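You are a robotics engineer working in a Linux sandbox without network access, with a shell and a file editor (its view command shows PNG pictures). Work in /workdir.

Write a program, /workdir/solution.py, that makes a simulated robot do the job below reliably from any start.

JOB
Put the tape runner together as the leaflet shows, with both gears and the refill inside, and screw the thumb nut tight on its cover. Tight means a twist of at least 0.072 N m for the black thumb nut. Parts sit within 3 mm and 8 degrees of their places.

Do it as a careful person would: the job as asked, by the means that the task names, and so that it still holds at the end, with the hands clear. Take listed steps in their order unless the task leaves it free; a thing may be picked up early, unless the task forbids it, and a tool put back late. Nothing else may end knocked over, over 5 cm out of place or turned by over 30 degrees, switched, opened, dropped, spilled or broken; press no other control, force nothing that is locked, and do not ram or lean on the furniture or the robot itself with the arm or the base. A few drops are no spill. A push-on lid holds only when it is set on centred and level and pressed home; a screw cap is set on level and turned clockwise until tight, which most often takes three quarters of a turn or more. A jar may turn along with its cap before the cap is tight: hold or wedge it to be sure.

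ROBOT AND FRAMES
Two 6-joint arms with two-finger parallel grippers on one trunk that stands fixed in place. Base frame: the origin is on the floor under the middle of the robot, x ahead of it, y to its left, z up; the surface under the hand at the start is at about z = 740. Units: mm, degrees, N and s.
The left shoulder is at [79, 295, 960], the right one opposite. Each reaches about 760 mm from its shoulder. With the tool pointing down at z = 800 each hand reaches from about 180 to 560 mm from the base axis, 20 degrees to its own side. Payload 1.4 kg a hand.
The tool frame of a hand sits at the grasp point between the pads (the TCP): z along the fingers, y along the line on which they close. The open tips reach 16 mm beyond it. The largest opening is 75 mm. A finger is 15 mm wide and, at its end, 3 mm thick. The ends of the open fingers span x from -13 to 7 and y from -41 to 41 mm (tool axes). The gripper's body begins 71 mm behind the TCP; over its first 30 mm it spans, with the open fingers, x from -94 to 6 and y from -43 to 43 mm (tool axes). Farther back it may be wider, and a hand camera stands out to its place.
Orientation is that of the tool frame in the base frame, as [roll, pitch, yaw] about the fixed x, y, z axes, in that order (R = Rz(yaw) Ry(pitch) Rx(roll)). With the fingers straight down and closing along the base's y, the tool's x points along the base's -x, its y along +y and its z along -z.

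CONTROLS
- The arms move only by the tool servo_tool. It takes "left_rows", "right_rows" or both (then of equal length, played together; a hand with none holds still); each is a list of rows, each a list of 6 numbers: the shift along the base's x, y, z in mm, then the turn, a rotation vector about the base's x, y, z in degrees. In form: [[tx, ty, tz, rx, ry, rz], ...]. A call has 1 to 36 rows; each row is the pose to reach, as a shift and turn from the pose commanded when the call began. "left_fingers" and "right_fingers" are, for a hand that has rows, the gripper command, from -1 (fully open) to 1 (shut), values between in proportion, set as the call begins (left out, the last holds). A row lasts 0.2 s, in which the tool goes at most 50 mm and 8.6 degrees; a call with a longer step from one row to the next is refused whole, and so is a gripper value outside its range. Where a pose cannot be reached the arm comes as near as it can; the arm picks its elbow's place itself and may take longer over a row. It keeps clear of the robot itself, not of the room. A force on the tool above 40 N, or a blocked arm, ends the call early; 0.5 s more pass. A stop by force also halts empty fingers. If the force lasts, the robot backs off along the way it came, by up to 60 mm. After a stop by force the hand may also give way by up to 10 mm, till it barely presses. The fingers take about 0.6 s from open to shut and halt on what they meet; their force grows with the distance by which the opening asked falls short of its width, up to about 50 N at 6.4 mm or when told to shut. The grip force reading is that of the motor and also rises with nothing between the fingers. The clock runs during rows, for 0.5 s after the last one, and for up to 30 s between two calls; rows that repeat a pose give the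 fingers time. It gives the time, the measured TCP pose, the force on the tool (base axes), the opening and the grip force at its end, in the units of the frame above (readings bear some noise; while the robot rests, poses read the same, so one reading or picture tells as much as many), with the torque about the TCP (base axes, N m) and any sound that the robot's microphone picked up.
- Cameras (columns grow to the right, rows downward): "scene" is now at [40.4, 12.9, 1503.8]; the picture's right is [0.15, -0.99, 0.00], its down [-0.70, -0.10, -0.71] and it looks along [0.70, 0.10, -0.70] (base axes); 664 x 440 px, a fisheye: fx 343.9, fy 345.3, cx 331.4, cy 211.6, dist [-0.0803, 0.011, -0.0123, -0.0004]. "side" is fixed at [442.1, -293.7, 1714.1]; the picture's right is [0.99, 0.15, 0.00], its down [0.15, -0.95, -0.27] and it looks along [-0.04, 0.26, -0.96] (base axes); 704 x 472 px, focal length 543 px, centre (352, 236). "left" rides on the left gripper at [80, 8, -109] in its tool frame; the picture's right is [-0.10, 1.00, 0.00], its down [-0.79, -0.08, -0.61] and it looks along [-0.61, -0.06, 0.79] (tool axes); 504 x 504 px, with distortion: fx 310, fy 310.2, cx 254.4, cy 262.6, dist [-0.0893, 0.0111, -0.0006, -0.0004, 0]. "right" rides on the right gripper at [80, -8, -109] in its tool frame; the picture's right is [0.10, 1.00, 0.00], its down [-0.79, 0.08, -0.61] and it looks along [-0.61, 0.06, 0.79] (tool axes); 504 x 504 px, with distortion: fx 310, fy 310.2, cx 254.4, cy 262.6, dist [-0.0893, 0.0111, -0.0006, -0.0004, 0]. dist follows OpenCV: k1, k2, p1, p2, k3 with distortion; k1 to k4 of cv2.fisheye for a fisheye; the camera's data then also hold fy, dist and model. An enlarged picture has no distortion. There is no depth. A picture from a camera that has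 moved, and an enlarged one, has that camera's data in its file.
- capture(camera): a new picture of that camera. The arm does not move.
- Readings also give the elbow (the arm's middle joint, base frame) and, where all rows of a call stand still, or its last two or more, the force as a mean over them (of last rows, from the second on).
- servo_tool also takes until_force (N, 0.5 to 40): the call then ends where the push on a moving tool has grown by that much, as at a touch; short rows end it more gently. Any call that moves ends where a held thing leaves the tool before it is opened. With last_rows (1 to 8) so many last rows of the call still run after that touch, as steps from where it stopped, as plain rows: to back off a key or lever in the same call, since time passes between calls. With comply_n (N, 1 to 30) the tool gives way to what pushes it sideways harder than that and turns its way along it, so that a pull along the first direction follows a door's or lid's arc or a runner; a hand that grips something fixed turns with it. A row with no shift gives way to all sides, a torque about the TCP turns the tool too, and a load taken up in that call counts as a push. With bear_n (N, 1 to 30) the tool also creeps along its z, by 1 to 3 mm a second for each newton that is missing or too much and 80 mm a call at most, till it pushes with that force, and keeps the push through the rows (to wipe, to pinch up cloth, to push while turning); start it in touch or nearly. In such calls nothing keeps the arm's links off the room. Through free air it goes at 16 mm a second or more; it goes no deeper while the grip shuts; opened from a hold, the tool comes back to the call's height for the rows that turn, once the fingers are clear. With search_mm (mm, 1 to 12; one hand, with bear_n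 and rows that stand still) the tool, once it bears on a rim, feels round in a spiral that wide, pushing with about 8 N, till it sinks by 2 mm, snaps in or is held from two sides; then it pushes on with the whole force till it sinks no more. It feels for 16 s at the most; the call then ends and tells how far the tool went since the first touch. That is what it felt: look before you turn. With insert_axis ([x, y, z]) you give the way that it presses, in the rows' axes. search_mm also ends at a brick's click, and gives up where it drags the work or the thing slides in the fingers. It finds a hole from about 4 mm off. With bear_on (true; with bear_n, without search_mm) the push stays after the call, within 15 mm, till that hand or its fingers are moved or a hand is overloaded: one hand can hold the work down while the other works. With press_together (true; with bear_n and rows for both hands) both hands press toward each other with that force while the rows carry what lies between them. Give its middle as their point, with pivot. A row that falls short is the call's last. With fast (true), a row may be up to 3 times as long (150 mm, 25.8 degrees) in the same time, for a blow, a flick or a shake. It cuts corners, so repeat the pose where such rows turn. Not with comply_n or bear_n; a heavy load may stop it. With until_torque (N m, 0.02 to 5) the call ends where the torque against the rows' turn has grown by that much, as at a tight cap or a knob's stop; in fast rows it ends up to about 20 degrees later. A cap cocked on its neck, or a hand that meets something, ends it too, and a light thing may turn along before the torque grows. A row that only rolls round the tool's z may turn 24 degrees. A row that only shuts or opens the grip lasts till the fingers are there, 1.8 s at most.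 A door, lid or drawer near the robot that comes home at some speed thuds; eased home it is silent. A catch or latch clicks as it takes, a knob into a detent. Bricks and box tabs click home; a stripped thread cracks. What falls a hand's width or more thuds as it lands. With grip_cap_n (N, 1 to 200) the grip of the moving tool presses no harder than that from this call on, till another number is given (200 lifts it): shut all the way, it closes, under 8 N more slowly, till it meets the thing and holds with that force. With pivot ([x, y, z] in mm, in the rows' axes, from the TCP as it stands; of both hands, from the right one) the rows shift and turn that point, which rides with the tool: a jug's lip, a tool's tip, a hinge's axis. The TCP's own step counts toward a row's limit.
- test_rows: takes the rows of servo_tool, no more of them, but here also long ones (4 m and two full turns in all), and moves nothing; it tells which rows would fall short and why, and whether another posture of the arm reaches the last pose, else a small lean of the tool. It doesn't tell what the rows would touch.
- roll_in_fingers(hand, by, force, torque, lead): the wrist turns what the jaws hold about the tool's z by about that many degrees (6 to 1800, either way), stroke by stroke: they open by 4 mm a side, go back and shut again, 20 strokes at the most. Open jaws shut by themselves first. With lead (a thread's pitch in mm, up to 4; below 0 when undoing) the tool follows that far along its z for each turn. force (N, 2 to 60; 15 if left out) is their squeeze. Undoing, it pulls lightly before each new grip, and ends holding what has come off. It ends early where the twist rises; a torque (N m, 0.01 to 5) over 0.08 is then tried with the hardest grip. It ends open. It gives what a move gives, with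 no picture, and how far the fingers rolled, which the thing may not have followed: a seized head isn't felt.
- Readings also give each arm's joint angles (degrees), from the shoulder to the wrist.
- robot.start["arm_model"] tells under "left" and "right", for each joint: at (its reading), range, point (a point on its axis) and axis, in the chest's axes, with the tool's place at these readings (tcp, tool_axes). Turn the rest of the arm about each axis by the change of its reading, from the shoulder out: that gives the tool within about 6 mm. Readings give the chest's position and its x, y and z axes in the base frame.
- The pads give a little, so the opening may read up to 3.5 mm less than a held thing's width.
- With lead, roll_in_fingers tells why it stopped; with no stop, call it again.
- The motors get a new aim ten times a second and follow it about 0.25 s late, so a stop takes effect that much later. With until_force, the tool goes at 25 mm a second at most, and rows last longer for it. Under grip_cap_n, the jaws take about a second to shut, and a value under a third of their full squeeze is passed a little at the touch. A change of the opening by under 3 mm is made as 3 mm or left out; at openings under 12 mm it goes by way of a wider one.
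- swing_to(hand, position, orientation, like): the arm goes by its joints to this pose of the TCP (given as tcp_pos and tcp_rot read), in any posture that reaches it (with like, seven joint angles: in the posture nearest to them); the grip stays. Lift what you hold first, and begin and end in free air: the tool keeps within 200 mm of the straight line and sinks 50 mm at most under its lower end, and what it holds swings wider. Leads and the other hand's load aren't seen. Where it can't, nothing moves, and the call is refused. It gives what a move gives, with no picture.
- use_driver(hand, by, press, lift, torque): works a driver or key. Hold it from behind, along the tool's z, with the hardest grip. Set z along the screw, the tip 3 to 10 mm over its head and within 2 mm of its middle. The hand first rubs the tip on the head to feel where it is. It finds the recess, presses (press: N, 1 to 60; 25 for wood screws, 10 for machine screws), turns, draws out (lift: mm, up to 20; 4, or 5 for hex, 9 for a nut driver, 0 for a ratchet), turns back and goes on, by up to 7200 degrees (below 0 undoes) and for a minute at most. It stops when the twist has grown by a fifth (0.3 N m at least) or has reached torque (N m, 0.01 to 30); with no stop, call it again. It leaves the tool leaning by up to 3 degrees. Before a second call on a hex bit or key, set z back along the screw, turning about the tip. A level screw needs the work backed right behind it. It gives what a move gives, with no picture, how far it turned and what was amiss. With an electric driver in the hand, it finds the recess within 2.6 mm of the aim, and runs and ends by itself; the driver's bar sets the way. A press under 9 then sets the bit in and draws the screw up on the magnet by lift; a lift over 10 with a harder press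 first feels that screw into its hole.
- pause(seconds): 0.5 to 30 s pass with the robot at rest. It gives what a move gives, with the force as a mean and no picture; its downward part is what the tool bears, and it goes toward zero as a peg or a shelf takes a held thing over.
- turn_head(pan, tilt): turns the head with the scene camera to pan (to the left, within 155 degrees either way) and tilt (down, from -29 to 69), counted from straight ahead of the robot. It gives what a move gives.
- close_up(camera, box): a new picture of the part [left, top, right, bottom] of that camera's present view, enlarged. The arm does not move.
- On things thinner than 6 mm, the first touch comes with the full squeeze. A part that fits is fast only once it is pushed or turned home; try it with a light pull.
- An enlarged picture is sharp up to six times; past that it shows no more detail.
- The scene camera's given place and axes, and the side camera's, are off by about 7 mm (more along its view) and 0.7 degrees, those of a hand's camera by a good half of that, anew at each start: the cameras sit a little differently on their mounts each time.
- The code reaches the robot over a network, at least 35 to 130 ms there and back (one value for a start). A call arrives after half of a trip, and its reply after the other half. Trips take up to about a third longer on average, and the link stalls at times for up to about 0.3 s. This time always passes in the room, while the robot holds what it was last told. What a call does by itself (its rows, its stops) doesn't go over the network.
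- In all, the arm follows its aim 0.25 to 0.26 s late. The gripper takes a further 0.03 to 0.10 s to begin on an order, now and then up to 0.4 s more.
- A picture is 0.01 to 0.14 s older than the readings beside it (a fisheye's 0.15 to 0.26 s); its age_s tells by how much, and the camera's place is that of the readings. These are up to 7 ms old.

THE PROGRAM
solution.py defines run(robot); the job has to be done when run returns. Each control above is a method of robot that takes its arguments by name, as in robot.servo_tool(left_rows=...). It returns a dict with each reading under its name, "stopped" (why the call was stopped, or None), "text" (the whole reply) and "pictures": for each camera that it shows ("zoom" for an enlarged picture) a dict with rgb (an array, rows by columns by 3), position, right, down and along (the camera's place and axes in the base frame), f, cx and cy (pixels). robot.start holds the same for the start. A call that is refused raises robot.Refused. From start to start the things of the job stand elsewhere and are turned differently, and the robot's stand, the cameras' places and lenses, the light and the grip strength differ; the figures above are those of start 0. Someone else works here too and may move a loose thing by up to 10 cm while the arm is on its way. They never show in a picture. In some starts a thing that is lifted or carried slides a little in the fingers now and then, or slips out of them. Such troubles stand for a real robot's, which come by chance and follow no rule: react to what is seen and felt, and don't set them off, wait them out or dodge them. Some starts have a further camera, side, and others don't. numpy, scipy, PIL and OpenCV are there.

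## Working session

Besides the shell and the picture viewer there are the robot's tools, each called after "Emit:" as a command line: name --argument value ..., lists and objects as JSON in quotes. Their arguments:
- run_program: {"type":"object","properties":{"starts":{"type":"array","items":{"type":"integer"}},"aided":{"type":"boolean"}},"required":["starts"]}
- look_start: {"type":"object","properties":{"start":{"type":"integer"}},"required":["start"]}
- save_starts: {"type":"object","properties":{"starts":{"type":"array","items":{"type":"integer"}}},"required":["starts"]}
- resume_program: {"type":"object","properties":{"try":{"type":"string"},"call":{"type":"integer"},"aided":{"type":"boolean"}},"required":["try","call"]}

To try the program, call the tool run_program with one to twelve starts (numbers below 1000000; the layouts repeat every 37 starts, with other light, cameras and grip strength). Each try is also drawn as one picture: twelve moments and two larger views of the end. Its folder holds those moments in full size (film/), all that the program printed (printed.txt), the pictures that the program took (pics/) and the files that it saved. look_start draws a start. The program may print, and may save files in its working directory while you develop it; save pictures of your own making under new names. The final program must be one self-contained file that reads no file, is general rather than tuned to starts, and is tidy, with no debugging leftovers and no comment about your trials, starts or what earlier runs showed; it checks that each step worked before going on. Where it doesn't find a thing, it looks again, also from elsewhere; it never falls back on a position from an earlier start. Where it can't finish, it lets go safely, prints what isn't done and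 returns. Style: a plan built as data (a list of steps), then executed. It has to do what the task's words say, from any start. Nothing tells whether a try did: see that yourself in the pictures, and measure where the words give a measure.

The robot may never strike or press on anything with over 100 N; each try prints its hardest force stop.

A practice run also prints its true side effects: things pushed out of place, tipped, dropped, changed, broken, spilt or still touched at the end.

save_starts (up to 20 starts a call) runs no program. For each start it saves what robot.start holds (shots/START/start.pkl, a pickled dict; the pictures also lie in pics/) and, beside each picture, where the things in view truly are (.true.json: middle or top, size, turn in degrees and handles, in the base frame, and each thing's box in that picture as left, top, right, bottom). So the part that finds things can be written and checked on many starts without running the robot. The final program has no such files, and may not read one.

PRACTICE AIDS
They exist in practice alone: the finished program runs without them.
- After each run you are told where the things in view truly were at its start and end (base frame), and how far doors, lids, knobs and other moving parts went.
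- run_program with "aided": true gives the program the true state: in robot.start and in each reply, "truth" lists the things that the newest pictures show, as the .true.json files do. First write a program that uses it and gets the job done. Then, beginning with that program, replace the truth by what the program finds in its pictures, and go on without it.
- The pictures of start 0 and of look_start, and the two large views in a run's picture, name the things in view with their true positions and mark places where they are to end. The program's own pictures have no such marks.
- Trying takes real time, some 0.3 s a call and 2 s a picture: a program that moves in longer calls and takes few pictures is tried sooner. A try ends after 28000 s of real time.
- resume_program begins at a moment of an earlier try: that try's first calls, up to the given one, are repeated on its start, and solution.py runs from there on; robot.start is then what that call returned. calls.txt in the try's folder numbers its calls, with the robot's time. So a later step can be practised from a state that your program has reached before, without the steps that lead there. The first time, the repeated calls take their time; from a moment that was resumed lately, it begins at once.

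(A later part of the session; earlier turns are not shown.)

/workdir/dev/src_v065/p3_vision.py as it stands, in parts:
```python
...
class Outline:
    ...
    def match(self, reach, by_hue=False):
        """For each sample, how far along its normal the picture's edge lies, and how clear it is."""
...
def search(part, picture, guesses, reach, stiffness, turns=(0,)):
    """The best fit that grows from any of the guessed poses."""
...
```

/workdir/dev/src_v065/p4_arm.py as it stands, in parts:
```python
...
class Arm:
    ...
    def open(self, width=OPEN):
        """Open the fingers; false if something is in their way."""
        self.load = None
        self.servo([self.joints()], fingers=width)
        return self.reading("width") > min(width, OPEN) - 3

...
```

```bash
cd /workdir; sed -n 830,1220p main.py
```

```text
# ---------------------------------------------------------------------------- the bench

CARRY = 36        # height over the board at which parts are carried, clear of the stud
MAP_CELLS = np.stack(np.meshgrid(np.arange(150, 820), np.arange(-520, 540), BOARD_TOP + 6, indexing="ij"), -1)[:, :, 0]
HEAD_ANGLES = ((0, 58), (20, 48), (-20, 48), (0, 67))


class Bench:
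    """Where the shell and the parts are, and how they are found."""

    def __init__(self, link, arms):
        self.link, self.arms = link, arms
        self.board = self.shell = None  # the shell as it first lay in its cradle, and as it was last seen
        self.places = dict.fromkeys((RED_GEAR, BLUE_GEAR, REFILL, COVER, NUT))
        self.fitted = []
        self.nut_height = np.inf        # over the cover

    def use(self, arm):
        for other in self.arms:
            if other is not arm:
                other.park()
        return arm

    def seat_of(self, part):
        return self.shell @ pose(at=part.seat)

    def is_over_cradle(self):
        gap = difference(self.shell, self.board)
        return np.hypot(*gap[:2]) < 8 and abs(gap[5]) < 16

    def is_cradled(self):
        return self.is_over_cradle() and abs(difference(self.shell, self.board)[5]) < 7 and tilt_of(self.shell) < 2 \
            and apply(self.shell, NOSE.seat)[2] < BOARD_TOP + COVER_TOP + 2.5

    def things(self, but=None):
        """The shell and all parts whose places are known."""
        things = [(part, self.seat_of(part)) for part in [SHELL] + self.fitted] + list(self.places.items())
        return [(part, place) for part, place in things if part is not but and place is not None]

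    def beyond_board(self, points):
        """How far points lie outside the board, along and across it."""
        return np.abs(apply(invert(self.board), points)[..., :2] - BOARD_MIDDLE) - BOARD_HALF

    def room_round(self, part, place):
        """How far a part at this place is from the nearest other thing, seen from above."""
        points = apply(place, part.points())
        return min(other.distance(apply(invert(at), points) * [1, 1, 0] + [0, 0, 1]).min()
                   for other, at in self.things(part))

    def crowding(self, frame, width, ignoring):
        """Cost of how near the hand comes to things at this pose; infinite if it meets one."""
        points = apply(frame, hand_points(width))
        if (points[:, 2] < BOARD_TOP + 1 - BOARD_THICKNESS * (self.beyond_board(points).max(1) > 2)).any():
            return np.inf
        low = points[points[:, 2] < BOARD_TOP + CARRY]
        for part, place in self.things(ignoring):
            near = low[np.linalg.norm(low - place[:3, 3], axis=1) < 110]
            if len(near) and part.distance(apply(invert(place), near)).min() < 2 * (part in self.places):
                return np.inf
        local = apply(invert(self.board), points)
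        return max(0, (local[:, 1] - .45 * (local[:, 2] + BOARD_THICKNESS)).max() - LEAFLET_FOOT + 15) / 6

    def where_to_seek(self, part):
        """The cells of the map in which a part may lie."""
        x, y = MAP_CELLS[..., 0], MAP_CELLS[..., 1]
        if part is SHELL:
            return (x > 185) & (x < 680) & (abs(y) < 330)
        local = apply(invert(self.board), MAP_CELLS)
        cells = (x > 185) & (self.beyond_board(MAP_CELLS).max(-1) < 170) & (local[..., 1] < LEAFLET_FOOT + 20)
        if part is NUT and COVER not in self.fitted:
            cells &= SHELL.distance(local * [1, 1, 0] + [0, 0, 1]) > 3
        return cells

    def identify(self, part, top_view, in_view, close_up):
        """Of the patches in a top view that could be the part, the one whose close-up fits it best."""
        fits = []
        for cell in blobs(top_view, part, in_view & self.where_to_seek(part), 3):
            guess = pose(at=(*MAP_CELLS[cell][:2], BOARD_TOP))
            reach = part.span() - part.radius + 20
            picture = close_up(apply(guess, [[-reach, 0, 0], [reach, 0, 0], [0, -reach, 0], [0, reach, 0]]))
            tilt = .3 if part is SHELL else 8
            fits.append(search(part, picture, [guess], .8 * part.radius, trust((50, 50, .3), (tilt, tilt, 50)),
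                               (0,) if part.round else range(0, 360, 8)))
            if fits[-1][1] > .72:
                break
        place, quality = best_of(fits)
        return place if quality > .25 else None

    def survey(self, head):
        """Take the arms out of the head camera's view and find the shell and the loose parts with it."""
        for arm in self.arms:
            arm.park()
        self.link.call("turn_head", pan=head[0], tilt=head[1])
        lens = self.link.call("capture", camera="scene")["pictures"]["scene"]

        def close_up(points):
            data = self.link.close_up("scene", box_round(lens, camera_pose(lens), points))
            return Picture(data, camera_pose(data))

        halves = [close_up(half[::60, ::48].reshape(-1, 3)).map(half) for half in np.array_split(MAP_CELLS, 2, axis=1)]
        top_view, in_view = (np.hstack(pair) for pair in zip(*halves))
        if self.board is None:
            place = self.identify(SHELL, top_view, in_view, close_up)
            if place is None:
                return
            self.board = self.shell = levelled(place, BOARD_TOP)
        for part in self.places:
            self.places[part] = self.identify(part, top_view, in_view, close_up)

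    def scan(self, part):
        """Seek a part with the hand cameras, from above each stretch of the board."""
        for along, across in itertools.product((0, -170, 170), (-60, 60)):
            target = apply(self.board, (*(BOARD_MIDDLE + [along, across]), 0))
            arm = self.use(max(self.arms, key=lambda arm: arm.side * target[1]))
            if arm.go_to_see(target, clearance=130):
                self.places[part] = self.identify(part, *arm.picture(target[None], 400).map(MAP_CELLS), arm.picture)
                if self.places[part] is not None:
                    return

    def seek(self, part):
        """Find a part whose place is not known, looking from ever other places."""
        for head in HEAD_ANGLES:
            if self.shell is None or part is not SHELL and self.places[part] is None:
                self.survey(head)
        if self.shell is not None and part is not SHELL and self.places[part] is None:
            self.scan(part)
        if self.shell is None or part is not SHELL and self.places[part] is None:
            raise Trouble(f"the {part.name} is not in sight")

    def resting_poses(self, part, place):
        """Ways in which a part seen about here may lie: flat, on the shell, or tipped over the board's edge."""
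        level = levelled(place, BOARD_TOP)
        points = apply(level, part.points())
        beyond = self.beyond_board(points)
        guesses = [level] if beyond.max(1).min() < 12 else []
        if beyond.max(1).min() > -12:
            guesses.append(raised(level, -BOARD_THICKNESS))
        middle = pose(at=part.middle())
        if SHELL.distance(apply(invert(self.shell), points)).min() < 5:
            tilts = [(0, 0, 0)] + [(*tilt, 0) for tilt in arc(0, 24 if part.round else 10, 6)[:, :2]]
            guesses += [moved(level @ middle, (0, 0, height), tilt) @ invert(middle)
                        for height in (7, 15, 23) for tilt in tilts]
        outward = np.sign(apply(invert(self.board), level[:3, 3])[:2] - BOARD_MIDDLE)
        for axis in (0, 1):
            if beyond[:, axis].min() < 12 and beyond[:, axis].max() > -12:
                hinge = np.cross([0, 0, 1], self.board[:3, axis] * outward[axis])
                guesses += [moved(level @ middle, (0, 0, -2), hinge * tilt) @ invert(middle)
                            for tilt in ((22, 42) if part.round else (10, 20))]
        return guesses

    def note(self, part, place):
        self.places[part] = place if tilt_of(place) > 2.5 else levelled(place)
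        return self.places[part]

    def inspect(self, arm, part):
        """Measure a loose part with a hand camera, from a second side if need be."""
        rough = self.places[part]
        for spin in (0, 45, -45):
            if self.use(arm).go_to_see(apply(rough, part.middle()), spin=spin):
                picture = arm.picture(apply(rough, part.points()), 18)
                place, quality = search(part, picture, [rough] + self.resting_poses(part, rough), 20,
                                        trust((30, 30, 5), (6, 6, 20)), (0,) if part.round else (-10, -5, 0, 5, 10))
                if quality > .5:
                    return self.note(part, place)
                if quality < .2:
                    break
        self.places[part] = None
        raise Trouble(f"the {part.name} is not where it was seen")

    def sight_shell(self, arm, doubt=3, also=()):
        """Measure where the shell has got to, past the parts on it or by its cover; the nut may have taken it along."""
        mark = COVER if COVER in self.fitted else SHELL
        prior = levelled(self.shell, BOARD_TOP) @ pose(at=mark.seat)
        picture = arm.picture(apply(prior, mark.points()), 6)
        covering = [(part, self.seat_of(part)) for part in self.fitted + list(also) if mark is SHELL or part is NUT]
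        if arm.load:
            covering.append((arm.load[0], arm.tool() @ arm.load[1]))
        for part, place in covering:
            picture.hide([apply(place, points) for points in part.shell_points()], 2)
        stiffness = trust((doubt, doubt, .5), (.3, .3, doubt / 2))
        place, quality = fit_near(mark, picture, prior, stiffness)
        if quality < .7:
            place, quality = better((place, quality), search(mark, picture, [prior], 6, stiffness, (-3, 0, 3)))
        if quality < .75 and NUT in also:
            guesses = [self.seat_of(COVER), self.board @ pose(at=COVER.seat)] + [raised(prior, z) for z in (0, 5, 14)]
            astray = search(COVER, arm.picture(prior[None, :3, 3], 90), guesses, 14, trust((8, 8, 4), (5, 5, 20)),
                            range(0, 360, 8))
            place, quality = better((place, quality), astray)
        if quality > .45:
            self.shell = place @ invert(pose(at=mark.seat))
        return quality > .45

    def sight_nut(self, arm):
        """How high over the cover the nut stands on the stud; infinite if it is not seen there."""
        has_cover = self.sight_shell(arm, 2, [NUT])
        foot = self.shell @ pose(at=(0, 0, COVER_TOP))
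        picture = arm.picture(apply(self.seat_of(NUT), NUT.points()), 12)
        axes = [foot] + [levelled(foot)] * int(tilt_of(foot) > 1.5)
        guesses = [axis @ pose(at=(0, 0, height)) for axis in axes for height in (0, 2.5, 5, 7.5, 10, 13)]
        place, quality = best_of(refine(NUT_ON_COVER, picture, guess, guess, trust((1, 1, 3), (.5, .5, 5)))
                                 for guess in guesses)
        self.nut_height = place[2, 3] - foot[2, 3] if has_cover and quality > .22 else np.inf
        return self.nut_height

    def stayed_behind(self, arm, before):
        """Whether the runner has stayed where it was, rather than come along with the hand from this pose."""
        still = self.seat_of(COVER)
        picture = arm.picture(apply(still, COVER.points()), 15)
        picture.hide([apply(arm.tool() @ arm.load[1], NUT.points())], 2)
        stays, follows = (fit_near(COVER, picture, prior, trust((1.5, 1.5, .5), (1, 1, 2)))[1]
                          for prior in (still, arm.tool() @ invert(before) @ still))
        return stays > max(.5, follows + .1)

    def sight_load(self, arm):
        """Measure how the held part sits in the fingers, which keep it square to their line."""
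        part, hold = arm.load
        expected, line = arm.tool() @ hold, arm.tool()[:3, 1]
        axes = np.column_stack([np.cross(line, expected[:3, 2]), line, expected[:3, 2]])
        picture = arm.picture(apply(expected, part.points()), 8)
        fit = fit_near(part, picture, expected, trust((2, .8, 1.2), (.5, 2.5, 5), axes))
        if fit[1] < .65:
            pinch = pose(at=apply(arm.tool(), [1, 0, 12]))
            guesses = [moved(pinch, turn=line * swing) @ invert(pinch) @ expected for swing in (0, 10, -10, 22, -22)]
            slid = search(part, picture, guesses, 8, trust((5, 1.5, 4), (.8, 8, 20), axes),
                          (0,) if part.round else range(-35, 36, 5))
            fit = better(fit, slid)
        if fit[1] < .3:
            raise Trouble(f"the {part.name} cannot be made out in the fingers")
        arm.load = part, invert(arm.tool()) @ fit[0]

    def is_seated(self, arm, part, spin):
        """Look whether the part is in its seat; if it is not, note where it lies."""
        self.use(arm).open()
        if not arm.go_to_see(apply(self.seat_of(part), part.middle()), spin=spin, lean=20 * (part is NUT),
                             clearance=CARRY + 6):
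            raise Trouble(f"the {arm.name} arm gets no view of the shell")
        released, self.places[part] = self.places.get(part), None
        if part is NUT:
            return self.sight_nut(arm) < ON_STUD
        self.sight_shell(arm, also=[part])
        seat = self.seat_of(part)
        picture = arm.picture(apply(seat, part.points()), 12)
        picture.hide([apply(self.shell, [(*point[:2], z) for point in arc(0, 3, 8)
                                         for z in (part.seat[2] + part.height, SHELL.height)])], .5)
        guesses = [seat, raised(seat, 4)] + [released] * (released is not None)
        home, astray = fit_near(part, picture, seat, trust((2, 2, 1), (1, 1, 3))), \
            search(part, picture, guesses, 5, trust((2, 2, 3), 4))
        place, quality = home if home[1] > astray[1] - .05 else astray
        if quality < .35:
            return False
        self.note(part, place)
        gap = difference(place, seat)
        return np.hypot(*gap[:2]) < 4.5 and abs(gap[2]) < 2 and tilt_of(invert(seat) @ place) < 3 \
            and (part.round or abs(gap[5]) < 7)


# ----------------------------------------------------------------------------- planning

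DEAD_END = 40  # cost of a spot from which no one hold takes the part to the shell
LEANS = (-40, -28, -14, 0, 10, 20, 30, 40, 48)


@dataclass
class Hold:
    """A way to hold a part, with the tool's pose in the part's frame."""
    tool: np.ndarray
    lean: float
    skew: float
    opening: float
    width: float
    cost: float
    in_bore: int = 0  # for a pinch, the side of the finger that is in the bore


def holds(part):
    """Holds across the part.  Leaning the hand about the fingers' line adds reach."""
    for yaw, skew, lean in itertools.product(range(0, 360, 15 if part.round else 180), part.grip_skews, LEANS):
        rotation = rot_z(yaw + skew) @ rot_y(-lean) @ DOWN
        tip = np.array([1 + max(lean, 0) / 12, 0, 16])
        lowest = min(rotation[2] @ ([x, 0, 16] - tip) for x in (-4.5, 7))
        yield Hold(pose(rotation, [0, 0, part.grip_floor - lowest] - rotation @ tip), lean, skew,
                   min(OPEN, part.grip_width + 14 + abs(skew) / 3), part.grip_width,
                   (lean / (30 if lean > -20 else 20)) ** 2 + (skew / 16) ** 2)


def pinches(part):
    """Holds with a corner of one finger in the bore and the other finger behind the part; they reach farthest."""
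    opening = part.radius + 4
    for skew, lean, side in itertools.product(range(-90, 91, 15), range(31, 67, 7), (1, -1) if part.bore else ()):
        rotation = rot_z(skew - 90 * side) @ rot_y(-lean) @ DOWN
        back, up = min(4.5, .8 * part.bore) * np.array(cos_sin(lean))
        on_axis = [7 - back, side * (opening / 2 + 1.5), 16 - up]
        yield Hold(pose(rotation, [0, 0, part.height] - rotation @ on_axis), lean, 0, opening, part.radius - part.bore,
                   3 + (skew / 50) ** 2 + ((lean - 42) / 14) ** 2, side)


class Planner:
    """Chooses arm and hold, and a place on the board to change the hold where one will not do."""

    def __init__(self, bench):
        self.bench = bench

    def reach_cost(self, arm, part, frame, opening):
        cost = arm.strain(frame)
        if np.isfinite(cost):
            high = raised(frame, max(0, BOARD_TOP + CARRY + 26 - frame[2, 3]))
            cost += arm.strain(high) / 2 + self.bench.crowding(frame, opening, part)
        return cost

    def pick_cost(self, arm, part, place, hold):
        return hold.cost + self.reach_cost(arm, part, place @ hold.tool, hold.opening)

    def picks(self, part, place):
        """All ways to take the part from this place, the cheapest first: (cost, arm, hold)."""
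        ways = itertools.product(self.bench.arms, [*holds(part), *pinches(part)])
        return sorted(((self.pick_cost(arm, part, place, hold), arm, hold) for arm, hold in ways), key=lambda pick: pick[0])

    def seating(self, arm, part, tool):
        """For a part held like this: the cost of seating it, its pose on the shell, and the room to turn it."""
        seats, costs = [pose(rot_z(-yaw), part.seat) for yaw in range(0, 360 if part.round else 1, 10)], []
        for seat in seats:
            frame = self.bench.shell @ seat @ tool
            turned = abs((bearing(-frame[:, 0]) - arm.azimuth(frame[:3, 3]) + 180) % 360 - 180)
            costs.append(self.reach_cost(arm, part, frame, part.grip_width + 8) + turned / 200)
        cost, first, span = min((max((2 * costs)[first:first + span // 10 + 1]) + (part.spans[0] - span) / 40, first, span)
                                for first in range(len(seats)) for span in part.spans)
        return cost + (tilt_of(tool @ pose(DOWN)) / 17) ** 2, seats[first], span

    def seating_holds(self, part):
        """The holds, with their arm and cost, in which the part can go onto the shell."""
        options, known = [], {}
        for arm, hold in itertools.product(self.bench.arms, holds(part)):
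            if abs(hold.skew) <= 10 and -20 < hold.lean <= 40:
                key = (arm, hold.lean) if part.round else id(hold)
                if not part.round or key not in known:
                    known[key] = self.seating(arm, part, hold.tool)[0] + abs(hold.skew) / 8
                if np.isfinite(known[key]):
                    options.append((known[key], arm, hold))
        return options

    def best_seating(self, part):
        """For a part on the shell: the best arm and hold, the part's pose to begin with, and the room to turn."""
        options = self.seating_holds(part)
        if not options:
            raise Trouble(f"no hand gets at the {part.name}")
        _, arm, hold = min(options, key=lambda option: option[0])
        return arm, hold, *self.seating(arm, part, hold.tool)[1:]

    def spots(self, part, seating_holds):
        """Free places on the board, with the cost of taking the part from there to the shell."""
        bench, found = self.bench, []
        cheapest = sorted(seating_holds, key=lambda option: option[0])[:48]
        for x, y, yaw in itertools.product(range(-200, 201, 50), range(-90, 91, 45),
                                           (0,) if part.round else range(0, 360, 30)):
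            place = bench.board @ pose(rot_z(yaw), (*(BOARD_MIDDLE + [x, y]), 0))
            if bench.beyond_board(apply(place, part.points())).max() < -8 and bench.room_round(part, place) > 24:
                cost = DEAD_END
                for seating_cost, arm, hold in cheapest:
                    if seating_cost < cost:
                        cost = min(cost, seating_cost + self.pick_cost(arm, part, place, hold))
                found.append((cost, place))
        return sorted(found, key=lambda spot: spot[0])

    def staging(self, arm, part, place, frame, opening, spots):
        """Cost and tool pose of the best way to lay down a part at this place in a hand at this frame.

        It is laid flat if that can be done, else as it hangs.
        """
        lowest = np.vstack([apply(place, part.points()), apply(frame, hand_points(opening))])[:, 2].min()
        best = np.inf, None
        for extra, foot in enumerate((place, levelled(place, lowest - 2))):
            for (cost, spot), yaw in itertools.product(spots, range(0, 360 if part.round else 1, 30)):
                if cost + extra < best[0]:
                    goal = spot @ pose(rot_z(yaw)) @ invert(foot) @ frame
                    total = cost + extra + self.reach_cost(arm, part, goal, opening)
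                    best = min(best, (total, goal), key=lambda option: option[0])
        return best

    def plans(self, part):
        """Ways to take the part, the best first: (arm, hold, whether it goes straight onto the shell)."""
        place, seating_holds = self.bench.places[part], self.seating_holds(part)
        plans = [(cost + self.pick_cost(arm, part, place, hold), arm, hold, True) for cost, arm, hold in seating_holds]
        if min((plan[0] for plan in plans), default=np.inf) > 5:
            spots = self.spots(part, seating_holds)
            for cost, arm, hold in self.picks(part, place)[:12]:
                cost += 3 + self.staging(arm, part, place, place @ hold.tool, hold.opening, spots)[0]
                plans.append((cost, arm, hold, False))
        return [plan[1:] for plan in sorted(plans, key=lambda plan: plan[0]) if np.isfinite(plan[0])]


# ----------------------------------------------------------------------------- screwing
```

```bash
cd /workdir; sed -n 1220,1620p main.py
```

```text
# ----------------------------------------------------------------------------- screwing

TIGHT = .15  # N m beyond the wrist's own friction: twice what the nut needs, and less than the grip passes on
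PRESS = 18   # how far the command lies below the gripped nut, to keep the runner down between the cradle's pegs


def grip_nut(arm, grip):
    if np.linalg.norm(arm.settle(grip, 1.2, 1.5, 8)[:3]) > 4.5 or not 16 < arm.shut(NUT.grip_force) < 25:
        raise Trouble("the fingers missed the thumb nut")


class Screwing:
    """Turns a hand about the stud, in strokes that begin at one pose."""

    def __init__(self, bench, arm, aim, span):
        self.bench, self.arm, self.aim = bench, arm, aim
        self.span, self.turned, self.lead = span - 10, 0, 0

    def press(self, lead):
        self.arm.servo([self.arm.reach(raised(self.arm.tool(), self.lead - lead))] * REST)
        self.lead = lead

    def turn(self, angle, rest=0, leeway=12):
        """Turn clockwise, drawing the hand half way back to where it should be."""
        arm, stud = self.arm, pose(at=self.bench.shell[:3, 3])
        if self.lead:
            self.aim = raised(self.aim, arm.tool()[2, 3] - self.aim[2, 3])
        frames = [stud @ pose(rot_z(-part)) @ invert(stud) @ self.aim
                  for part in np.linspace(0, angle, int(abs(angle) / 7.2) + 2)]
        path = [arm.reach(frame) for frame in frames]
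        stopped = arm.servo(path[1:] + path[-1:] * rest, (arm.joints() + path[0]) / 2)["stopped"]
        self.aim, self.turned = frames[-1], self.turned + angle
        if stopped or np.linalg.norm(difference(self.aim, arm.tool())[:3]) > leeway:
            raise Trouble(f"the hand was hindered in turning the nut: {stopped or 'it left its path'}")

    def twist(self, readings=1):
        """The torque against a clockwise turn, as a mean."""
        values = [self.arm.reading("moment")[2]]
        while len(values) < readings:
            self.arm.link.call("pause", seconds=.5)
            values.append(self.arm.reading("moment")[2])
        return np.mean(values)

    def stroke(self):
        """Go through one stroke, yielding the twist after each step of it."""
        steps = int(np.ceil(self.span / 30))
        for _ in range(steps):
            if self.turned + self.span / steps > self.span + 1:
                break
            self.turn(self.span / steps)
            yield self.twist()

    def rewind(self):
        """Let go of the nut and turn back, a little above it."""
        path = [self.arm.reach(raised(self.arm.tool(), rise)) for rise in [self.lead / 2] * 3 + [self.lead + 5] * 2]
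        self.arm.servo(path, fingers=NUT.grip_width + 30)
        self.aim, self.lead = raised(self.aim, 5), 0
        self.turn(-self.turned, REST, 20)

    def resists(self, grip, friction, lasting):
        """Grip the nut at this pose and turn it through a stroke; true once the twist rises, if need be to last."""
        grip_nut(self.arm, grip)
        along_pads = np.cross(grip[:3, 1], [0, 0, 1])
        self.aim = moved(grip, along_pads * (along_pads @ difference(self.arm.tool(), grip)[:3]))
        self.press(PRESS)
        for twist in self.stroke():
            if self.arm.reading("width") < 16:
                raise Trouble("the fingers slid off the thumb nut")
            if twist - friction > .7 * TIGHT:
                self.turn(7)
                if not lasting or self.twist(4) - friction > TIGHT:
                    return True
        return False


# ------------------------------------------------------------------------------ the job

class Job:
    def __init__(self, robot):
        self.link = Link(robot)
        self.arms = [Arm(self.link, name) for name in ("left", "right")]
        self.bench = Bench(self.link, self.arms)
        self.planner = Planner(self.bench)
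        self.offered = {}  # for each part that has been lowered onto the shell, the arm that did it
        self.spins = itertools.cycle((0, 40, -40))       # from which side a part on the shell is looked at anew
        self.pinch_aims = itertools.cycle((-1, -4, 1.5))  # how far beyond the bore's middle a finger is set down
        self.remedies = itertools.cycle((self.sweep_nose, self.sweep_nose, self.cradle))  # for a runner that lies askew

    def prepare(self, shell):
        self.bench.board = self.bench.shell = None
        self.bench.seek(shell)
        for arm in self.arms:
            calibrate(self.bench.use(arm), self.bench.shell)

    def locate(self, part):
        bench = self.bench
        bench.seek(part)
        plans = self.planner.plans(part)
        nearest = max(self.arms, key=lambda arm: arm.side * bench.places[part][1, 3])
        bench.inspect(plans[0][0] if plans else nearest, part)

    def approach(self, part):
        """Bring a hand over the part and look at it again; returns the plan that this was done for."""
        bench, place = self.bench, self.bench.places[part]
        for arm, hold, direct in self.planner.plans(part)[:10]:
            above = moved(place @ hold.tool, place[:3, 2] * (part.height - part.grip_floor + 20))
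            high = raised(above, max(0, BOARD_TOP + CARRY + 16 - above[2, 3]))
            if arm.solve(above) is not None and arm.solve(high) is not None \
                    and bench.use(arm).can_take(high, above, place @ hold.tool):
                break
        else:
            raise Trouble(f"no hand gets at the {part.name} where it lies")
        arm.travel(high)
        arm.open(hold.opening)
        arm.slide(above)
        picture = arm.picture(apply(place, part.points()), 8)
        place, quality = search(part, picture, [place], 8, trust((5, 5, 1.5), (1.5, 1.5, 5)))
        if quality < .4:
            bench.places[part] = None
            raise Trouble(f"the {part.name} has been moved")
        bench.note(part, place)
        return arm, hold, direct

    def pick(self, part, arm, hold):
        place = self.bench.places[part]
        goal = place @ hold.tool
        over = moved(goal, place[:3, 2] * (part.height - part.grip_floor + 4))
        arm.slide(over)
        arm.settle(over, 1.2, 3, 3)
        if hold.in_bore:
            self.lower(arm, moved(goal, np.cross(goal[:3, 1], place[:3, 2]) * next(self.pinch_aims)), 3)
        else:
            arm.slide(raised(goal, 1), 5)
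            if np.linalg.norm(arm.settle(goal, 1, 1)[:3]) > 3.5:
                raise Trouble(f"the fingers did not get round the {part.name}")
        if not -5 < arm.shut(part.grip_force) - hold.width < 3 + abs(hold.skew) / 3:
            raise Trouble(f"the fingers missed the {part.name}")
        in_hand = invert(arm.tool()) @ place
        in_hand[1, 3] = hold.in_bore * (part.radius + part.bore) / 2
        arm.load, self.bench.places[part] = (part, in_hand), None
        arm.rise(CARRY)
        self.bench.sight_load(arm)

    def let_go(self, arm):
        """Release the held part and get the fingers out; if their tips are inside the shell's lip, lift it first."""
        part, opening = arm.load[0], arm.reading("width") + 10
        self.bench.places[part] = arm.tool() @ arm.load[1]
        for _ in range(3):
            if arm.open(opening) or part is not REFILL:
                break
            arm.shut(part.grip_force)
            arm.settle(raised(arm.tool(), 4), 2, .8)
        arm.slide(raised(arm.tool(), part.height + 6))
        arm.rise(CARRY)

    def lay_down(self, arm):
        part, place = arm.load[0], arm.tool() @ arm.load[1]
        spots = self.planner.spots(part, self.planner.seating_holds(part))
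        goal = self.planner.staging(arm, part, place, arm.tool(), arm.reading("width") + 10, spots)[1]
        if goal is None:
            raise Trouble(f"there is no room to lay the {part.name} down")
        arm.travel(raised(goal, CARRY + 3))
        arm.slide(raised(goal, 3))
        arm.settle(goal, 3, 1, 4)
        self.let_go(arm)

    def fetch(self, part):
        """Get the part into a hand, in a hold in which it can go onto the shell."""
        for _ in range(4):
            for arm in self.arms:
                if arm.load:
                    self.lay_down(arm)
            self.locate(part)
            arm, hold, direct = self.approach(part)
            self.pick(part, arm, hold)
            if direct and np.isfinite(self.planner.seating(arm, part, invert(arm.load[1]))[0]):
                return arm
        raise Trouble(f"no hold on the {part.name} suits the shell")

    def line_up(self, arm):
        """Bring the held part just over its seat; returns the tool's goal and the room to turn there."""
        bench, part = self.bench, arm.load[0]
        cost, seat, span = self.planner.seating(arm, part, invert(arm.load[1]))
        if np.isinf(cost):
            raise Trouble(f"the hold on the {part.name} does not suit the shell")
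        over = raised(bench.shell @ seat @ invert(arm.load[1]), CARRY + 3 - part.seat[2])
        aside = min((moved(over, over[:3, 1] * [side, side, 0]) for side in (75, -75)),
                    key=lambda frame: arm.strain(frame) + bench.crowding(frame, OPEN, part))
        arm.travel(aside if np.isfinite(arm.strain(aside)) else over)
        bench.sight_shell(arm)
        arm.travel(over)
        arm.slide(raised(bench.shell @ seat @ invert(arm.load[1]), part.guide + 7))
        bench.sight_load(arm)
        bench.sight_shell(arm, 1)
        return bench.shell @ seat @ invert(arm.load[1]), span

    def lower(self, arm, goal, guide):
        """Lower the held part to the goal, feeling round wherever it catches; true if it got there."""
        arm.settle(raised(goal, guide + 4), .6, 2.5, 8, sink=5)
        lead, felt, offset = 0, 0, np.zeros(6)
        for _ in range(70):
            gap, before = difference(goal, arm.tool()), arm.tool()[2, 3]
            step, is_free = np.zeros(6), -gap[2] > guide + 1.5
            if lead < 9 + 8 * is_free:
                step = .5 * gap * (1 if -gap[2] > guide - 2 else .3)
                step[2] = -min(3, 11 + 8 * is_free - lead)
            elif -gap[2] < 1.5 or -gap[2] < 3 and felt >= 10:
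                break
            elif felt == 30:
                return False
            else:
                felt += 1
                swing = min(1, .5 + felt / 16) * np.r_[4 * np.array(cos_sin(felt * 160)), 0, 0, 0, 2 * np.sin(felt * 2)]
                step, offset = swing - offset + gap * [.25, .25, 0, .25, .25, .25], swing
            arm.nudge(step, 1 if step[2] else 3)
            sunk = before - arm.tool()[2, 3]
            lead = max(0, lead - sunk - step[2])
            if is_free and sunk > 1:
                lead = min(lead, 3)
        arm.nudge(np.r_[0, 0, .6 * lead, 0, 0, 0] - offset)
        return -gap[2] < 3

    def thread_takes(self, arm, goal, span):
        """Give the held nut a first turn and see whether it is on the thread; in doubt, whether it lifts the runner."""
        bench, screwing = self.bench, Screwing(self.bench, arm, goal, min(span, 130))
        screwing.press(PRESS - 4)
        list(screwing.stroke())
        screwing.press(3)
        if bench.sight_nut(arm) < ON_THREAD:
            return True
        low = arm.tool()
        arm.slide(raised(low, 22), 5)
        if bench.stayed_behind(arm, low):
            return False
        self.lower(arm, low, 5)
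        return True

    def insert(self, part):
        bench = self.bench
        arm = self.offered.get(part)
        if not arm or any(arm.load for arm in self.arms) or not bench.is_seated(arm, part, next(self.spins)):
            if part is NUT and bench.is_over_cradle() and not bench.is_cradled() and not any(arm.load for arm in self.arms):
                self.sweep_nose()
            arm = self.offered[part] = self.fetch(part)
            for _ in range(3):
                goal, span = self.line_up(arm)
                is_down = self.lower(arm, goal, part.guide)
                if self.thread_takes(arm, goal, span) if part is NUT else is_down:
                    break
                arm.rise(CARRY)
            else:
                raise Trouble(f"the {part.name} would not go on")
            self.let_go(arm)
            if not bench.is_seated(arm, part, 0):
                raise Trouble(f"the {part.name} is not in its place")
        bench.fitted.append(part)
        del bench.places[part]

    def nut_hold(self):
        """Where on the shell the nut is taken: low, so that the fingers have all of its height."""
        return pose(at=(0, 0, COVER_TOP + max(self.bench.nut_height - 2, 0)))

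    def cradle(self):
        """Carry the runner by its nut back between the pegs, or as far round as the hand gets."""
        bench, options = self.bench, []
        askew = bearing((invert(bench.board) @ bench.shell)[:, 0])
        for arm, hold, rest in itertools.product(self.arms, holds(NUT), (0, .5, .75)):
            grip, goal = (shell @ self.nut_hold() @ hold.tool for shell in (bench.shell, bench.board @ pose(rot_z(rest * askew))))
            cost = sum(arm.strain(raised(frame, rise)) for frame in (grip, goal) for rise in (0, 20))
            options.append((cost + (hold.lean / 17) ** 2 + 40 * rest, arm, grip, goal))
        _, arm, grip, goal = min(options, key=lambda option: option[0])
        bench.use(arm).rise(CARRY + 4)
        arm.travel(raised(grip, 18))
        arm.open(NUT.grip_width + 30)
        grip_nut(arm, grip)
        arm.slide(raised(grip, 15))
        arm.slide(raised(goal, 12))
        self.lower(arm, goal, 5)
        arm.open(NUT.grip_width + 30)
        arm.rise(CARRY + 4)
        bench.shell = goal @ invert(grip) @ bench.shell
        bench.is_seated(arm, NUT, 0)

    def sweep_nose(self):
        """Lead the cover's nose to and fro between loose fingers, so that it drops off a peg or the shell's lip."""
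        bench = self.bench
        lying = bench.shell = levelled(bench.shell, BOARD_TOP)
        arm, hold, seat, _ = self.planner.best_seating(NOSE)
        astride = lying @ seat @ hold.tool
        bench.use(arm).rise(CARRY + 4)
        arm.travel(raised(astride, CARRY))
        arm.open(NOSE.grip_width + 14)
        arm.slide(raised(astride, 18))
        arm.settle(raised(astride, 18), 1.5, 3, 3)
        arm.slide(astride, 5)
        arm.open(NOSE.grip_width + 4)
        side = np.sign(difference(bench.board, lying)[5])
        for turn in (side * 7, -side * 7, 0):
            goal = pose(bench.board[:3, :3] @ rot_z(turn), lying[:3, 3]) @ seat @ hold.tool
            arm.slide(pose(astride[:3, :3], goal[:3, 3]), 1.5)
        arm.open(NOSE.grip_width + 14)
        arm.rise(CARRY + 4)
        bench.is_seated(arm, NUT, 0)

    def run_down(self):
        """Turn the nut stroke by stroke; true once it is tight, false if it or the runner is out of place.

        Finger tips that rub on the cover feel like a tight nut too, so it has to resist once more,
        early in a stroke and in a higher grip.
        """
        bench = self.bench
        arm, hold, seat, span = self.planner.best_seating(NUT)
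        screwing = Screwing(bench, arm, raised(bench.shell @ seat @ hold.tool, 16), span)
        bench.use(arm).travel(screwing.aim)
        friction = np.median(list(screwing.stroke()))
        felt_tight = is_tight = False
        for _ in range(5000 // span):
            screwing.rewind()
            height = bench.sight_nut(arm)
            if is_tight and height < 1.8:
                return True
            if height > ON_STUD or not bench.is_cradled():
                return False
            grip = bench.shell @ self.nut_hold() @ pose(seat[:3, :3]) @ hold.tool
            resists = screwing.resists(raised(grip, 2 * felt_tight), friction, lasting=not felt_tight)
            felt_tight, is_tight = resists, felt_tight and resists and screwing.turned < 100
        raise Trouble("the thumb nut does not get tight on the cover")

    def tighten(self, nut):
        bench = self.bench
        for _ in range(10):
            if bench.nut_height > ON_STUD and nut in bench.fitted:
                bench.fitted.remove(nut)
            if nut not in bench.fitted:
                self.insert(nut)
            if not bench.is_over_cradle():
                self.cradle()
            elif not bench.is_cradled():
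                next(self.remedies)()
            elif self.run_down():
                return
        raise Trouble("the runner does not stay in its cradle, or the nut on its stud")

    def clear(self, _):
        for arm in self.arms:
            if arm.load:
                self.lay_down(arm)
            arm.park()

    def recover(self):
        """After trouble: let go of a nut that may be on the thread, and get the hands up."""
        for arm in self.arms:
            if arm.load and arm.load[0] is NUT:
                gap = difference(arm.tool() @ arm.load[1], self.bench.seat_of(NUT))
                if np.hypot(*gap[:2]) < 6 and gap[2] < 7:
                    arm.load = None
            if not arm.parked:
                if not arm.load:
                    arm.open(arm.reading("width") + 10)
                arm.rise(CARRY + 4)
                if not arm.load:
                    arm.open()


PLAN = [
    ("find the shell and calibrate the arms", Job.prepare, SHELL),
    ("put the red gear on the tall stud", Job.insert, RED_GEAR),
    ("put the blue gear on the short post", Job.insert, BLUE_GEAR),
    ("put the refill over both hubs", Job.insert, REFILL),
    ("put the cover on", Job.insert, COVER),
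    ("start the thumb nut on the stud", Job.insert, NUT),
    ("screw the thumb nut tight", Job.tighten, NUT),
]
STAND_DOWN = ("let go and take the hands clear", Job.clear, None)
ATTEMPTS = 6


def carry_out(job, title, action, part):
    """Try a step until its own checks pass; false if they never do."""
    for _ in range(ATTEMPTS):
        try:
            action(job, part)
            return True
        except Trouble as trouble:
            print(f"Trying to {title}: {trouble}.")
        try:
            job.recover()
        except Trouble as trouble:
            print(f"Getting the hands up: {trouble}.")
    return False


def run(robot):
    job = Job(robot)
    undone = list(itertools.dropwhile(lambda step: carry_out(job, *step), PLAN))
    if not carry_out(job, *STAND_DOWN):
        undone.append(STAND_DOWN)
    if undone:
        print("Not done: " + "; ".join(title for title, _, _ in undone) + ".")
    else:
        print("The tape runner is together and its thumb nut is tight.")
```

```bash
cd /workdir; cat dev/dbg.py | head -120; ls runs | tail -15; cat src/ed.py; cat src/build.sh
```

```text
"""Development wrapper: logs fits, moves and truth, and saves the job's state for resuming."""
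import sys, time, pickle, traceback, functools, inspect, os
sys.path.insert(0,'/workdir')
import numpy as np, cv2
import main as M
np.set_printoptions(precision=1,suppress=True,linewidth=200)
LOG=open('dbg.txt','w');FITS=[];S=dict(n=0,truth={},depth=0,t0=time.time(),job=None)
NAMES={'shell':'grey runner shell','red gear':'large red gear','blue gear':'small blue gear','refill':'tape refill','cover':'teal runner cover','thumb nut':'black thumb nut'}
def log(*a): print(f"[{S['n']}]",*a,file=LOG,flush=True)
def ps(P): return 'None' if P is None else f"{P[:3,3]} yaw {M.bearing(P[:,0]):.1f} tilt {M.tilt_of(P):.1f}"
class Rob:
    def __init__(s,r): s.r=r;s.start=r.start;s.Refused=r.Refused
    def __getattr__(s,name):
        f=getattr(s.r,name)
        def g(**kw):
            S['n']+=1;r=f(**kw)
            if r.get('pictures'):
                S['truth']={t['name']:t for t in r.get('truth',[])}
            if r.get('stopped'): log('  STOP',r['stopped'])
            for k in r:
                if 'sound' in k or 'heard' in k: log('  SOUND',k,r[k])
            if name=='test_rows' and 'fall short' in r['text']: log('  TEST',r['text'][:170])
            return r
        return g
_P=M.Picture.__init__
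def pinit(s,data,camera):
    _P(s,data,camera);s.data=data;s.n=S['n'];s.truth=S['truth']
M.Picture.__init__=pinit
PICS={}
def wrapfit(name):
    f=getattr(M,name)
    def g(part,pic,*a,**k):
        S['depth']+=1
        try: r=f(part,pic,*a,**k)
        finally: S['depth']-=1
        if not S['depth']:
            who=inspect.stack()[1].function;t=pic.truth.get(NAMES[part.name])
            log(f'  {who} {part.name} q={r[1]:.2f}',ps(r[0]),f"| true mid-est {np.array(t['centre'])-M.apply(r[0],part.middle())} yaw {t['yaw']} tilt {t['tilt']}" if t else '')
            if pic.n not in PICS: PICS[pic.n]=dict(png=cv2.imencode('.png',pic.data['rgb'])[1],data={k:v for k,v in pic.data.items() if k!='rgb'},camera=pic.camera,truth=pic.truth)
            FITS.append(dict(fn=name,who=who,part=part.name,n=pic.n,hidden=np.packbits(pic.hidden),a=a,k=k,r=r))
        return r
    setattr(M,name,g)
wrapfit('search');wrapfit('fit_near')
_ref=M.refine

def wrap(cls,name,before=None,after=None):
    f=getattr(cls,name)
    @functools.wraps(f)
    def g(*a,**k):
        if before: before(*a,**k)
        r=f(*a,**k)
        if after: after(r,*a,**k)
        return r
    setattr(cls,name,g)
def nm(a): return [getattr(x,'name','') for x in a if hasattr(x,'name')]
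for n in [n for n in vars(M.Job) if not n.startswith('_') and n not in('use','nut_hold')]:
    wrap(M.Job,n,before=lambda s,*a,n=n,**k:log(n,nm(a),f"t={time.time()-S['t0']:.0f}"))
wrap(M,'solve_errors',after=lambda r,arm,sh,si,tips:log(f'  cal {arm.name} n={len(si)} tips={len(tips)} misfit {r:.2f} zero',arm.zero,'mount',arm.mount[:3,3],'base',arm.base[:3,3]))
wrap(M.Arm,'settle',after=lambda r,*a,**k:log('  settle',r))
wrap(M.Arm,'shut',after=lambda r,*a,**k:log('  shut',r))
wrap(M.Planner,'plans',after=lambda r,s,p:log('  plans',len(r),[(a.name,round(M.bearing(-h.tool[:,0])),h.lean,h.skew,h.in_bore,d) for a,h,d in r[:2]]))
wrap(M.Bench,'sight_load',after=lambda r,s,arm:log('  in hand',arm.load[1][:3,3],'up',np.degrees(arm.load[1][:2,2]),'x',np.degrees(arm.load[1][1,0]).round(1)))
TRACE={'on':False}
wrap(M.Arm,'nudge',after=lambda r,arm,step,*a,**k:TRACE['on'] and log('    nudge',step,'->',(M.difference(arm.tool(),TRACE['goal'])),arm.reading('ft_force')))
def lo(s,arm,goal,*a): TRACE.update(on=True,goal=goal)
wrap(M.Job,'lower',before=lo,after=lambda r,*a:(TRACE.update(on=False),log('  lower ->',r)))
PARTS={p.name:p for p in (M.SHELL,M.RED_GEAR,M.BLUE_GEAR,M.REFILL,M.COVER,M.NUT)}
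def snapshot(job,title):
    b=job.bench
    st=dict(nut_height=b.nut_height,shell=b.shell,board=b.board,offered={p.name:a.name for p,a in job.offered.items()},places={p.name:v for p,v in b.places.items()},fitted=[p.name for p in b.fitted],
        arms=[dict(zero=a.zero,mount=a.mount,base=a.base,drawn_mount=a.drawn_mount,slack=a.slack,parked=a.parked,lens=a.lens,load=a.load and (a.load[0].name,a.load[1])) for a in job.arms])
    pickle.dump(st,open(f"state_{S['n']}.pkl",'wb'));log('STATE',title)
def restore(robot,path):
    st=pickle.load(open(path,'rb'));R=Rob(robot);S['n']=int(path.split('_')[-1][:-4])
    R.start=dict(robot.start,pictures={n:a['lens'] for n,a in zip(('left','right'),st['arms'])})
    job=M.Job(R);b=job.bench;b.shell=st['shell'];b.nut_height=st.get('nut_height',5);b.board=st.get('board',st['shell']);job.offered={PARTS[k]:job.arms[v=='right'] for k,v in st.get('offered',{}).items()};b.places={PARTS[k]:v for k,v in st['places'].items()};b.fitted=[PARTS[k] for k in st['fitted']]
    for a,d in zip(job.arms,st['arms']):
        a.__dict__.update(d);a.load=d['load'] and (PARTS[d['load'][0]],d['load'][1])
    return job
M.PLAN[:]=[(t,(lambda job,part,f=f,t=t:(getattr(job,f.__name__)(part),snapshot(job,t))[0]),p) for t,f,p in M.PLAN]
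def guarded(fn):
    try: fn()
    except Exception:
        log(traceback.format_exc()[-700:]);print(traceback.format_exc()[-200:])
    finally:
        log('END',f"t={time.time()-S['t0']:.0f}");pickle.dump(dict(fits=FITS,pics=PICS),open('fits.pkl','wb'))
def run(robot): guarded(lambda:M.run(Rob(robot)))
_T=M.Trouble.__init__
def tinit(s,*a): _T(s,*a);log('TROUBLE',*a)
M.Trouble.__init__=tinit
def resume(robot,path,first,last=99,attempts=None):
    def go():
        job=restore(robot,path)
        if attempts: M.ATTEMPTS=attempts
        for step in M.PLAN[first:last]:
            if not M.carry_out(job,*step): break
        M.carry_out(job,*M.STAND_DOWN)
    guarded(go)
def _hold(s,force):
    T=s.tool();log('HOLD',f"{s.name[0]}{M.bearing(-T[:,0]):.0f}/{M.tilt_of(T@M.pose(M.DOWN)):.0f}")
wrap(M.Job,'pick',before=lambda s,p,a,h:h.in_bore and log('EASY?PINCH'))
wrap(M.Arm,'shut',before=lambda s,force,*a,**k:_hold(s,force))

wrap(M.Bench,'is_seated',after=lambda r,s,arm,part,*a:log('  SEATED',part.name,r))
for n in ('survey','scan'): wrap(M.Bench,n,after=lambda r,s,*a,n=n:log(n.upper(),nm(a) or a,[p.name for p,v in s.places.items() if v is None]))
_sn=M.Bench.sight_nut
def sight_nut(s,arm):
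    keep=[];f=M.refine
    def g(part,pic,*a,**k):
        r=f(part,pic,*a,**k)
        if part is M.NUT_ON_COVER: keep.append((r[1],pic,r,a))
        return r
    M.refine=g
    try: h=_sn(s,arm)
    finally: M.refine=f
    q,pic,r,a=max(keep,key=lambda k:k[0]);t=pic.truth.get('black thumb nut');c=pic.truth.get('teal runner cover')
    PICS[pic.n]=dict(png=cv2.imencode('.png',pic.data['rgb'])[1],data={k:v for k,v in pic.data.items() if k!='rgb'},camera=pic.camera,truth=pic.truth)
    FITS.append(dict(fn='refine',who='sight_nut',part='thumb nut',n=pic.n,hidden=np.packbits(pic.hidden),a=a,k={},r=r))
    log(f'  NUT h={h:.1f} q={q:.2f}',t and (t['centre'],t['yaw'],t['tilt']),c and (c['centre'],c['yaw'],c['tilt']))
    return h
062_start68
063_start68
064_start68
065_start300
065_start301
065_start302
065_start303
065_start304
065_start305
065_start306
065_start307
065_start308
065_start309
065_start310
065_start311
def sub(f,a,b):
    f='/workdir/src/'+f;s=open(f).read();assert s.count(a)==1,(f,a,s.count(a));open(f,'w').write(s.replace(a,b))
#!/bin/sh
cd /workdir/src; cat p[0-9]_*.py > /workdir/main.py
```

```bash
cd /workdir; ls runs/065_start300; grep -h "sight_shell" runs/06[015]_start*/dbg.txt | awk '{for(i=1;i<=NF;i++) if($i ~ /^q=/){print $3, substr($i,3,3)}}' | sort | uniq -c; grep -h -A12 "line_up" runs/065_start300/dbg.txt | grep -E "line_up|sight_shell" | cut -c1-170 | head -30
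```

```text
calls.txt
dbg.txt
film
film.png
fits.pkl
pics
printed.txt
solution.py
state_134.pkl
state_187.pkl
state_272.pkl
state_404.pkl
state_491.pkl
state_732.pkl
state_80.pkl
      1 cover 0.1
      2 cover 0.2
      5 cover 0.3
      7 cover 0.4
      4 cover 0.6
      2 cover 0.7
      8 cover 0.8
    276 cover 0.9
    131 cover 1.0
     27 shell 0.0
      5 shell 0.5
     24 shell 0.6
     42 shell 0.7
    145 shell 0.8
     37 shell 0.9
      1 shell 1.0
[96] line_up ['left'] t=114
[98]   sight_shell shell q=0.89 [527.1 111.8 749. ] yaw -90.4 tilt 0.0 | true mid-est [ 3.1 -7.9 -0.5] yaw -90.0 tilt 0
[102]   sight_shell shell q=0.91 [527.9 113.9 749. ] yaw -90.2 tilt 0.0 | true mid-est [  2.2 -10.   -0.5] yaw -90.0 tilt 0
[154] line_up ['left'] t=184
[157]   sight_shell shell q=0.88 [528.7 114.4 748.9] yaw -90.3 tilt 0.1 | true mid-est [  1.4 -10.5  -0.4] yaw -90.0 tilt 0
[161]   sight_shell shell q=0.88 [528.4 114.7 748.8] yaw -90.3 tilt 0.0 | true mid-est [  1.8 -10.8  -0.3] yaw -90.0 tilt 0
[229] line_up ['left'] t=272
[232]   sight_shell shell q=0.87 [528.5 113.3 749. ] yaw -90.5 tilt 0.0 | true mid-est [ 1.7 -9.4 -0.5] yaw -90.0 tilt 0
[236]   sight_shell shell q=0.84 [528.2 113.8 749. ] yaw -90.5 tilt 0.0 | true mid-est [ 2.  -9.9 -0.5] yaw -90.0 tilt 0
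[381] line_up ['left'] t=498
[383]   sight_shell shell q=0.80 [527.8 114.3 748.9] yaw -89.7 tilt 0.0 | true mid-est [  2.1 -10.4  -0.3] yaw -90.0 tilt 0
[387]   sight_shell shell q=0.67 [527.6 115.4 748.8] yaw -89.7 tilt 0.0 | true mid-est [  2.3 -11.5  -0.4] yaw -90.0 tilt 0
[387]   sight_shell shell q=0.67 [527.6 115.4 748.8] yaw -86.7 tilt 0.0 | true mid-est [  0.8 -11.5  -0.3] yaw -90.0 tilt 0
[453] line_up ['left'] t=607
[456]   sight_shell cover q=0.93 [527.9 113.3 751.2] yaw -89.8 tilt 0.0 | true mid-est [ 2.  -9.4 -0. ] yaw -90.0 tilt 0
[460]   sight_shell cover q=0.99 [528.  113.7 751.2] yaw -89.8 tilt 0.0 | true mid-est [ 1.9 -9.8 -0. ] yaw -90.0 tilt 0
```

```bash
cd /workdir; python3 - <<'E'
import glob,re,collections
res=collections.Counter()
for f in sorted(glob.glob('runs/0[56][0-9]_start*/dbg.txt')):
    L=open(f).read().split('\n');i=0;part=None
    for i,l in enumerate(L):
        m=re.search(r"insert \['(.*?)'\]",l)
        if m: part=m.group(1)
        if ' line_up ' in l:
            qs=collections.OrderedDict()
            for k in L[i+1:]:
                if ' lower ' in k or 'TROUBLE' in k or ' END' in k: break
                m=re.match(r"\[(\d+)\]\s+sight_shell \w+ q=([\d.]+)",k)
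                if m: qs[m.group(1)]=max(qs.get(m.group(1),0),float(m.group(2)))
            key=(part,tuple(q>.45 for q in qs.values()))
            res[key]+=1
            if len(qs)==2 and not any(q>.45 for q in qs.values()): print(f,part,qs)
for k,v in sorted(res.items()): print(k,v)
E
```

```text
runs/059_start61/dbg.txt refill OrderedDict({'293': 0.03, '297': 0.06})
runs/059_start61/dbg.txt refill OrderedDict({'354': 0.1, '358': 0})
runs/059_start61/dbg.txt refill OrderedDict({'407': 0.1, '411': 0})
runs/059_start61/dbg.txt refill OrderedDict({'495': 0.04, '499': 0.03})
runs/059_start61/dbg.txt refill OrderedDict({'548': 0.1, '552': 0})
('blue gear', (True, True)) 29
('cover', ()) 1
('cover', (True,)) 1
('cover', (True, False)) 4
('cover', (True, True)) 25
('red gear', (True, True)) 29
('refill', ()) 1
('refill', (False, False)) 5
('refill', (True, True)) 28
('thumb nut', (True, True)) 30
```

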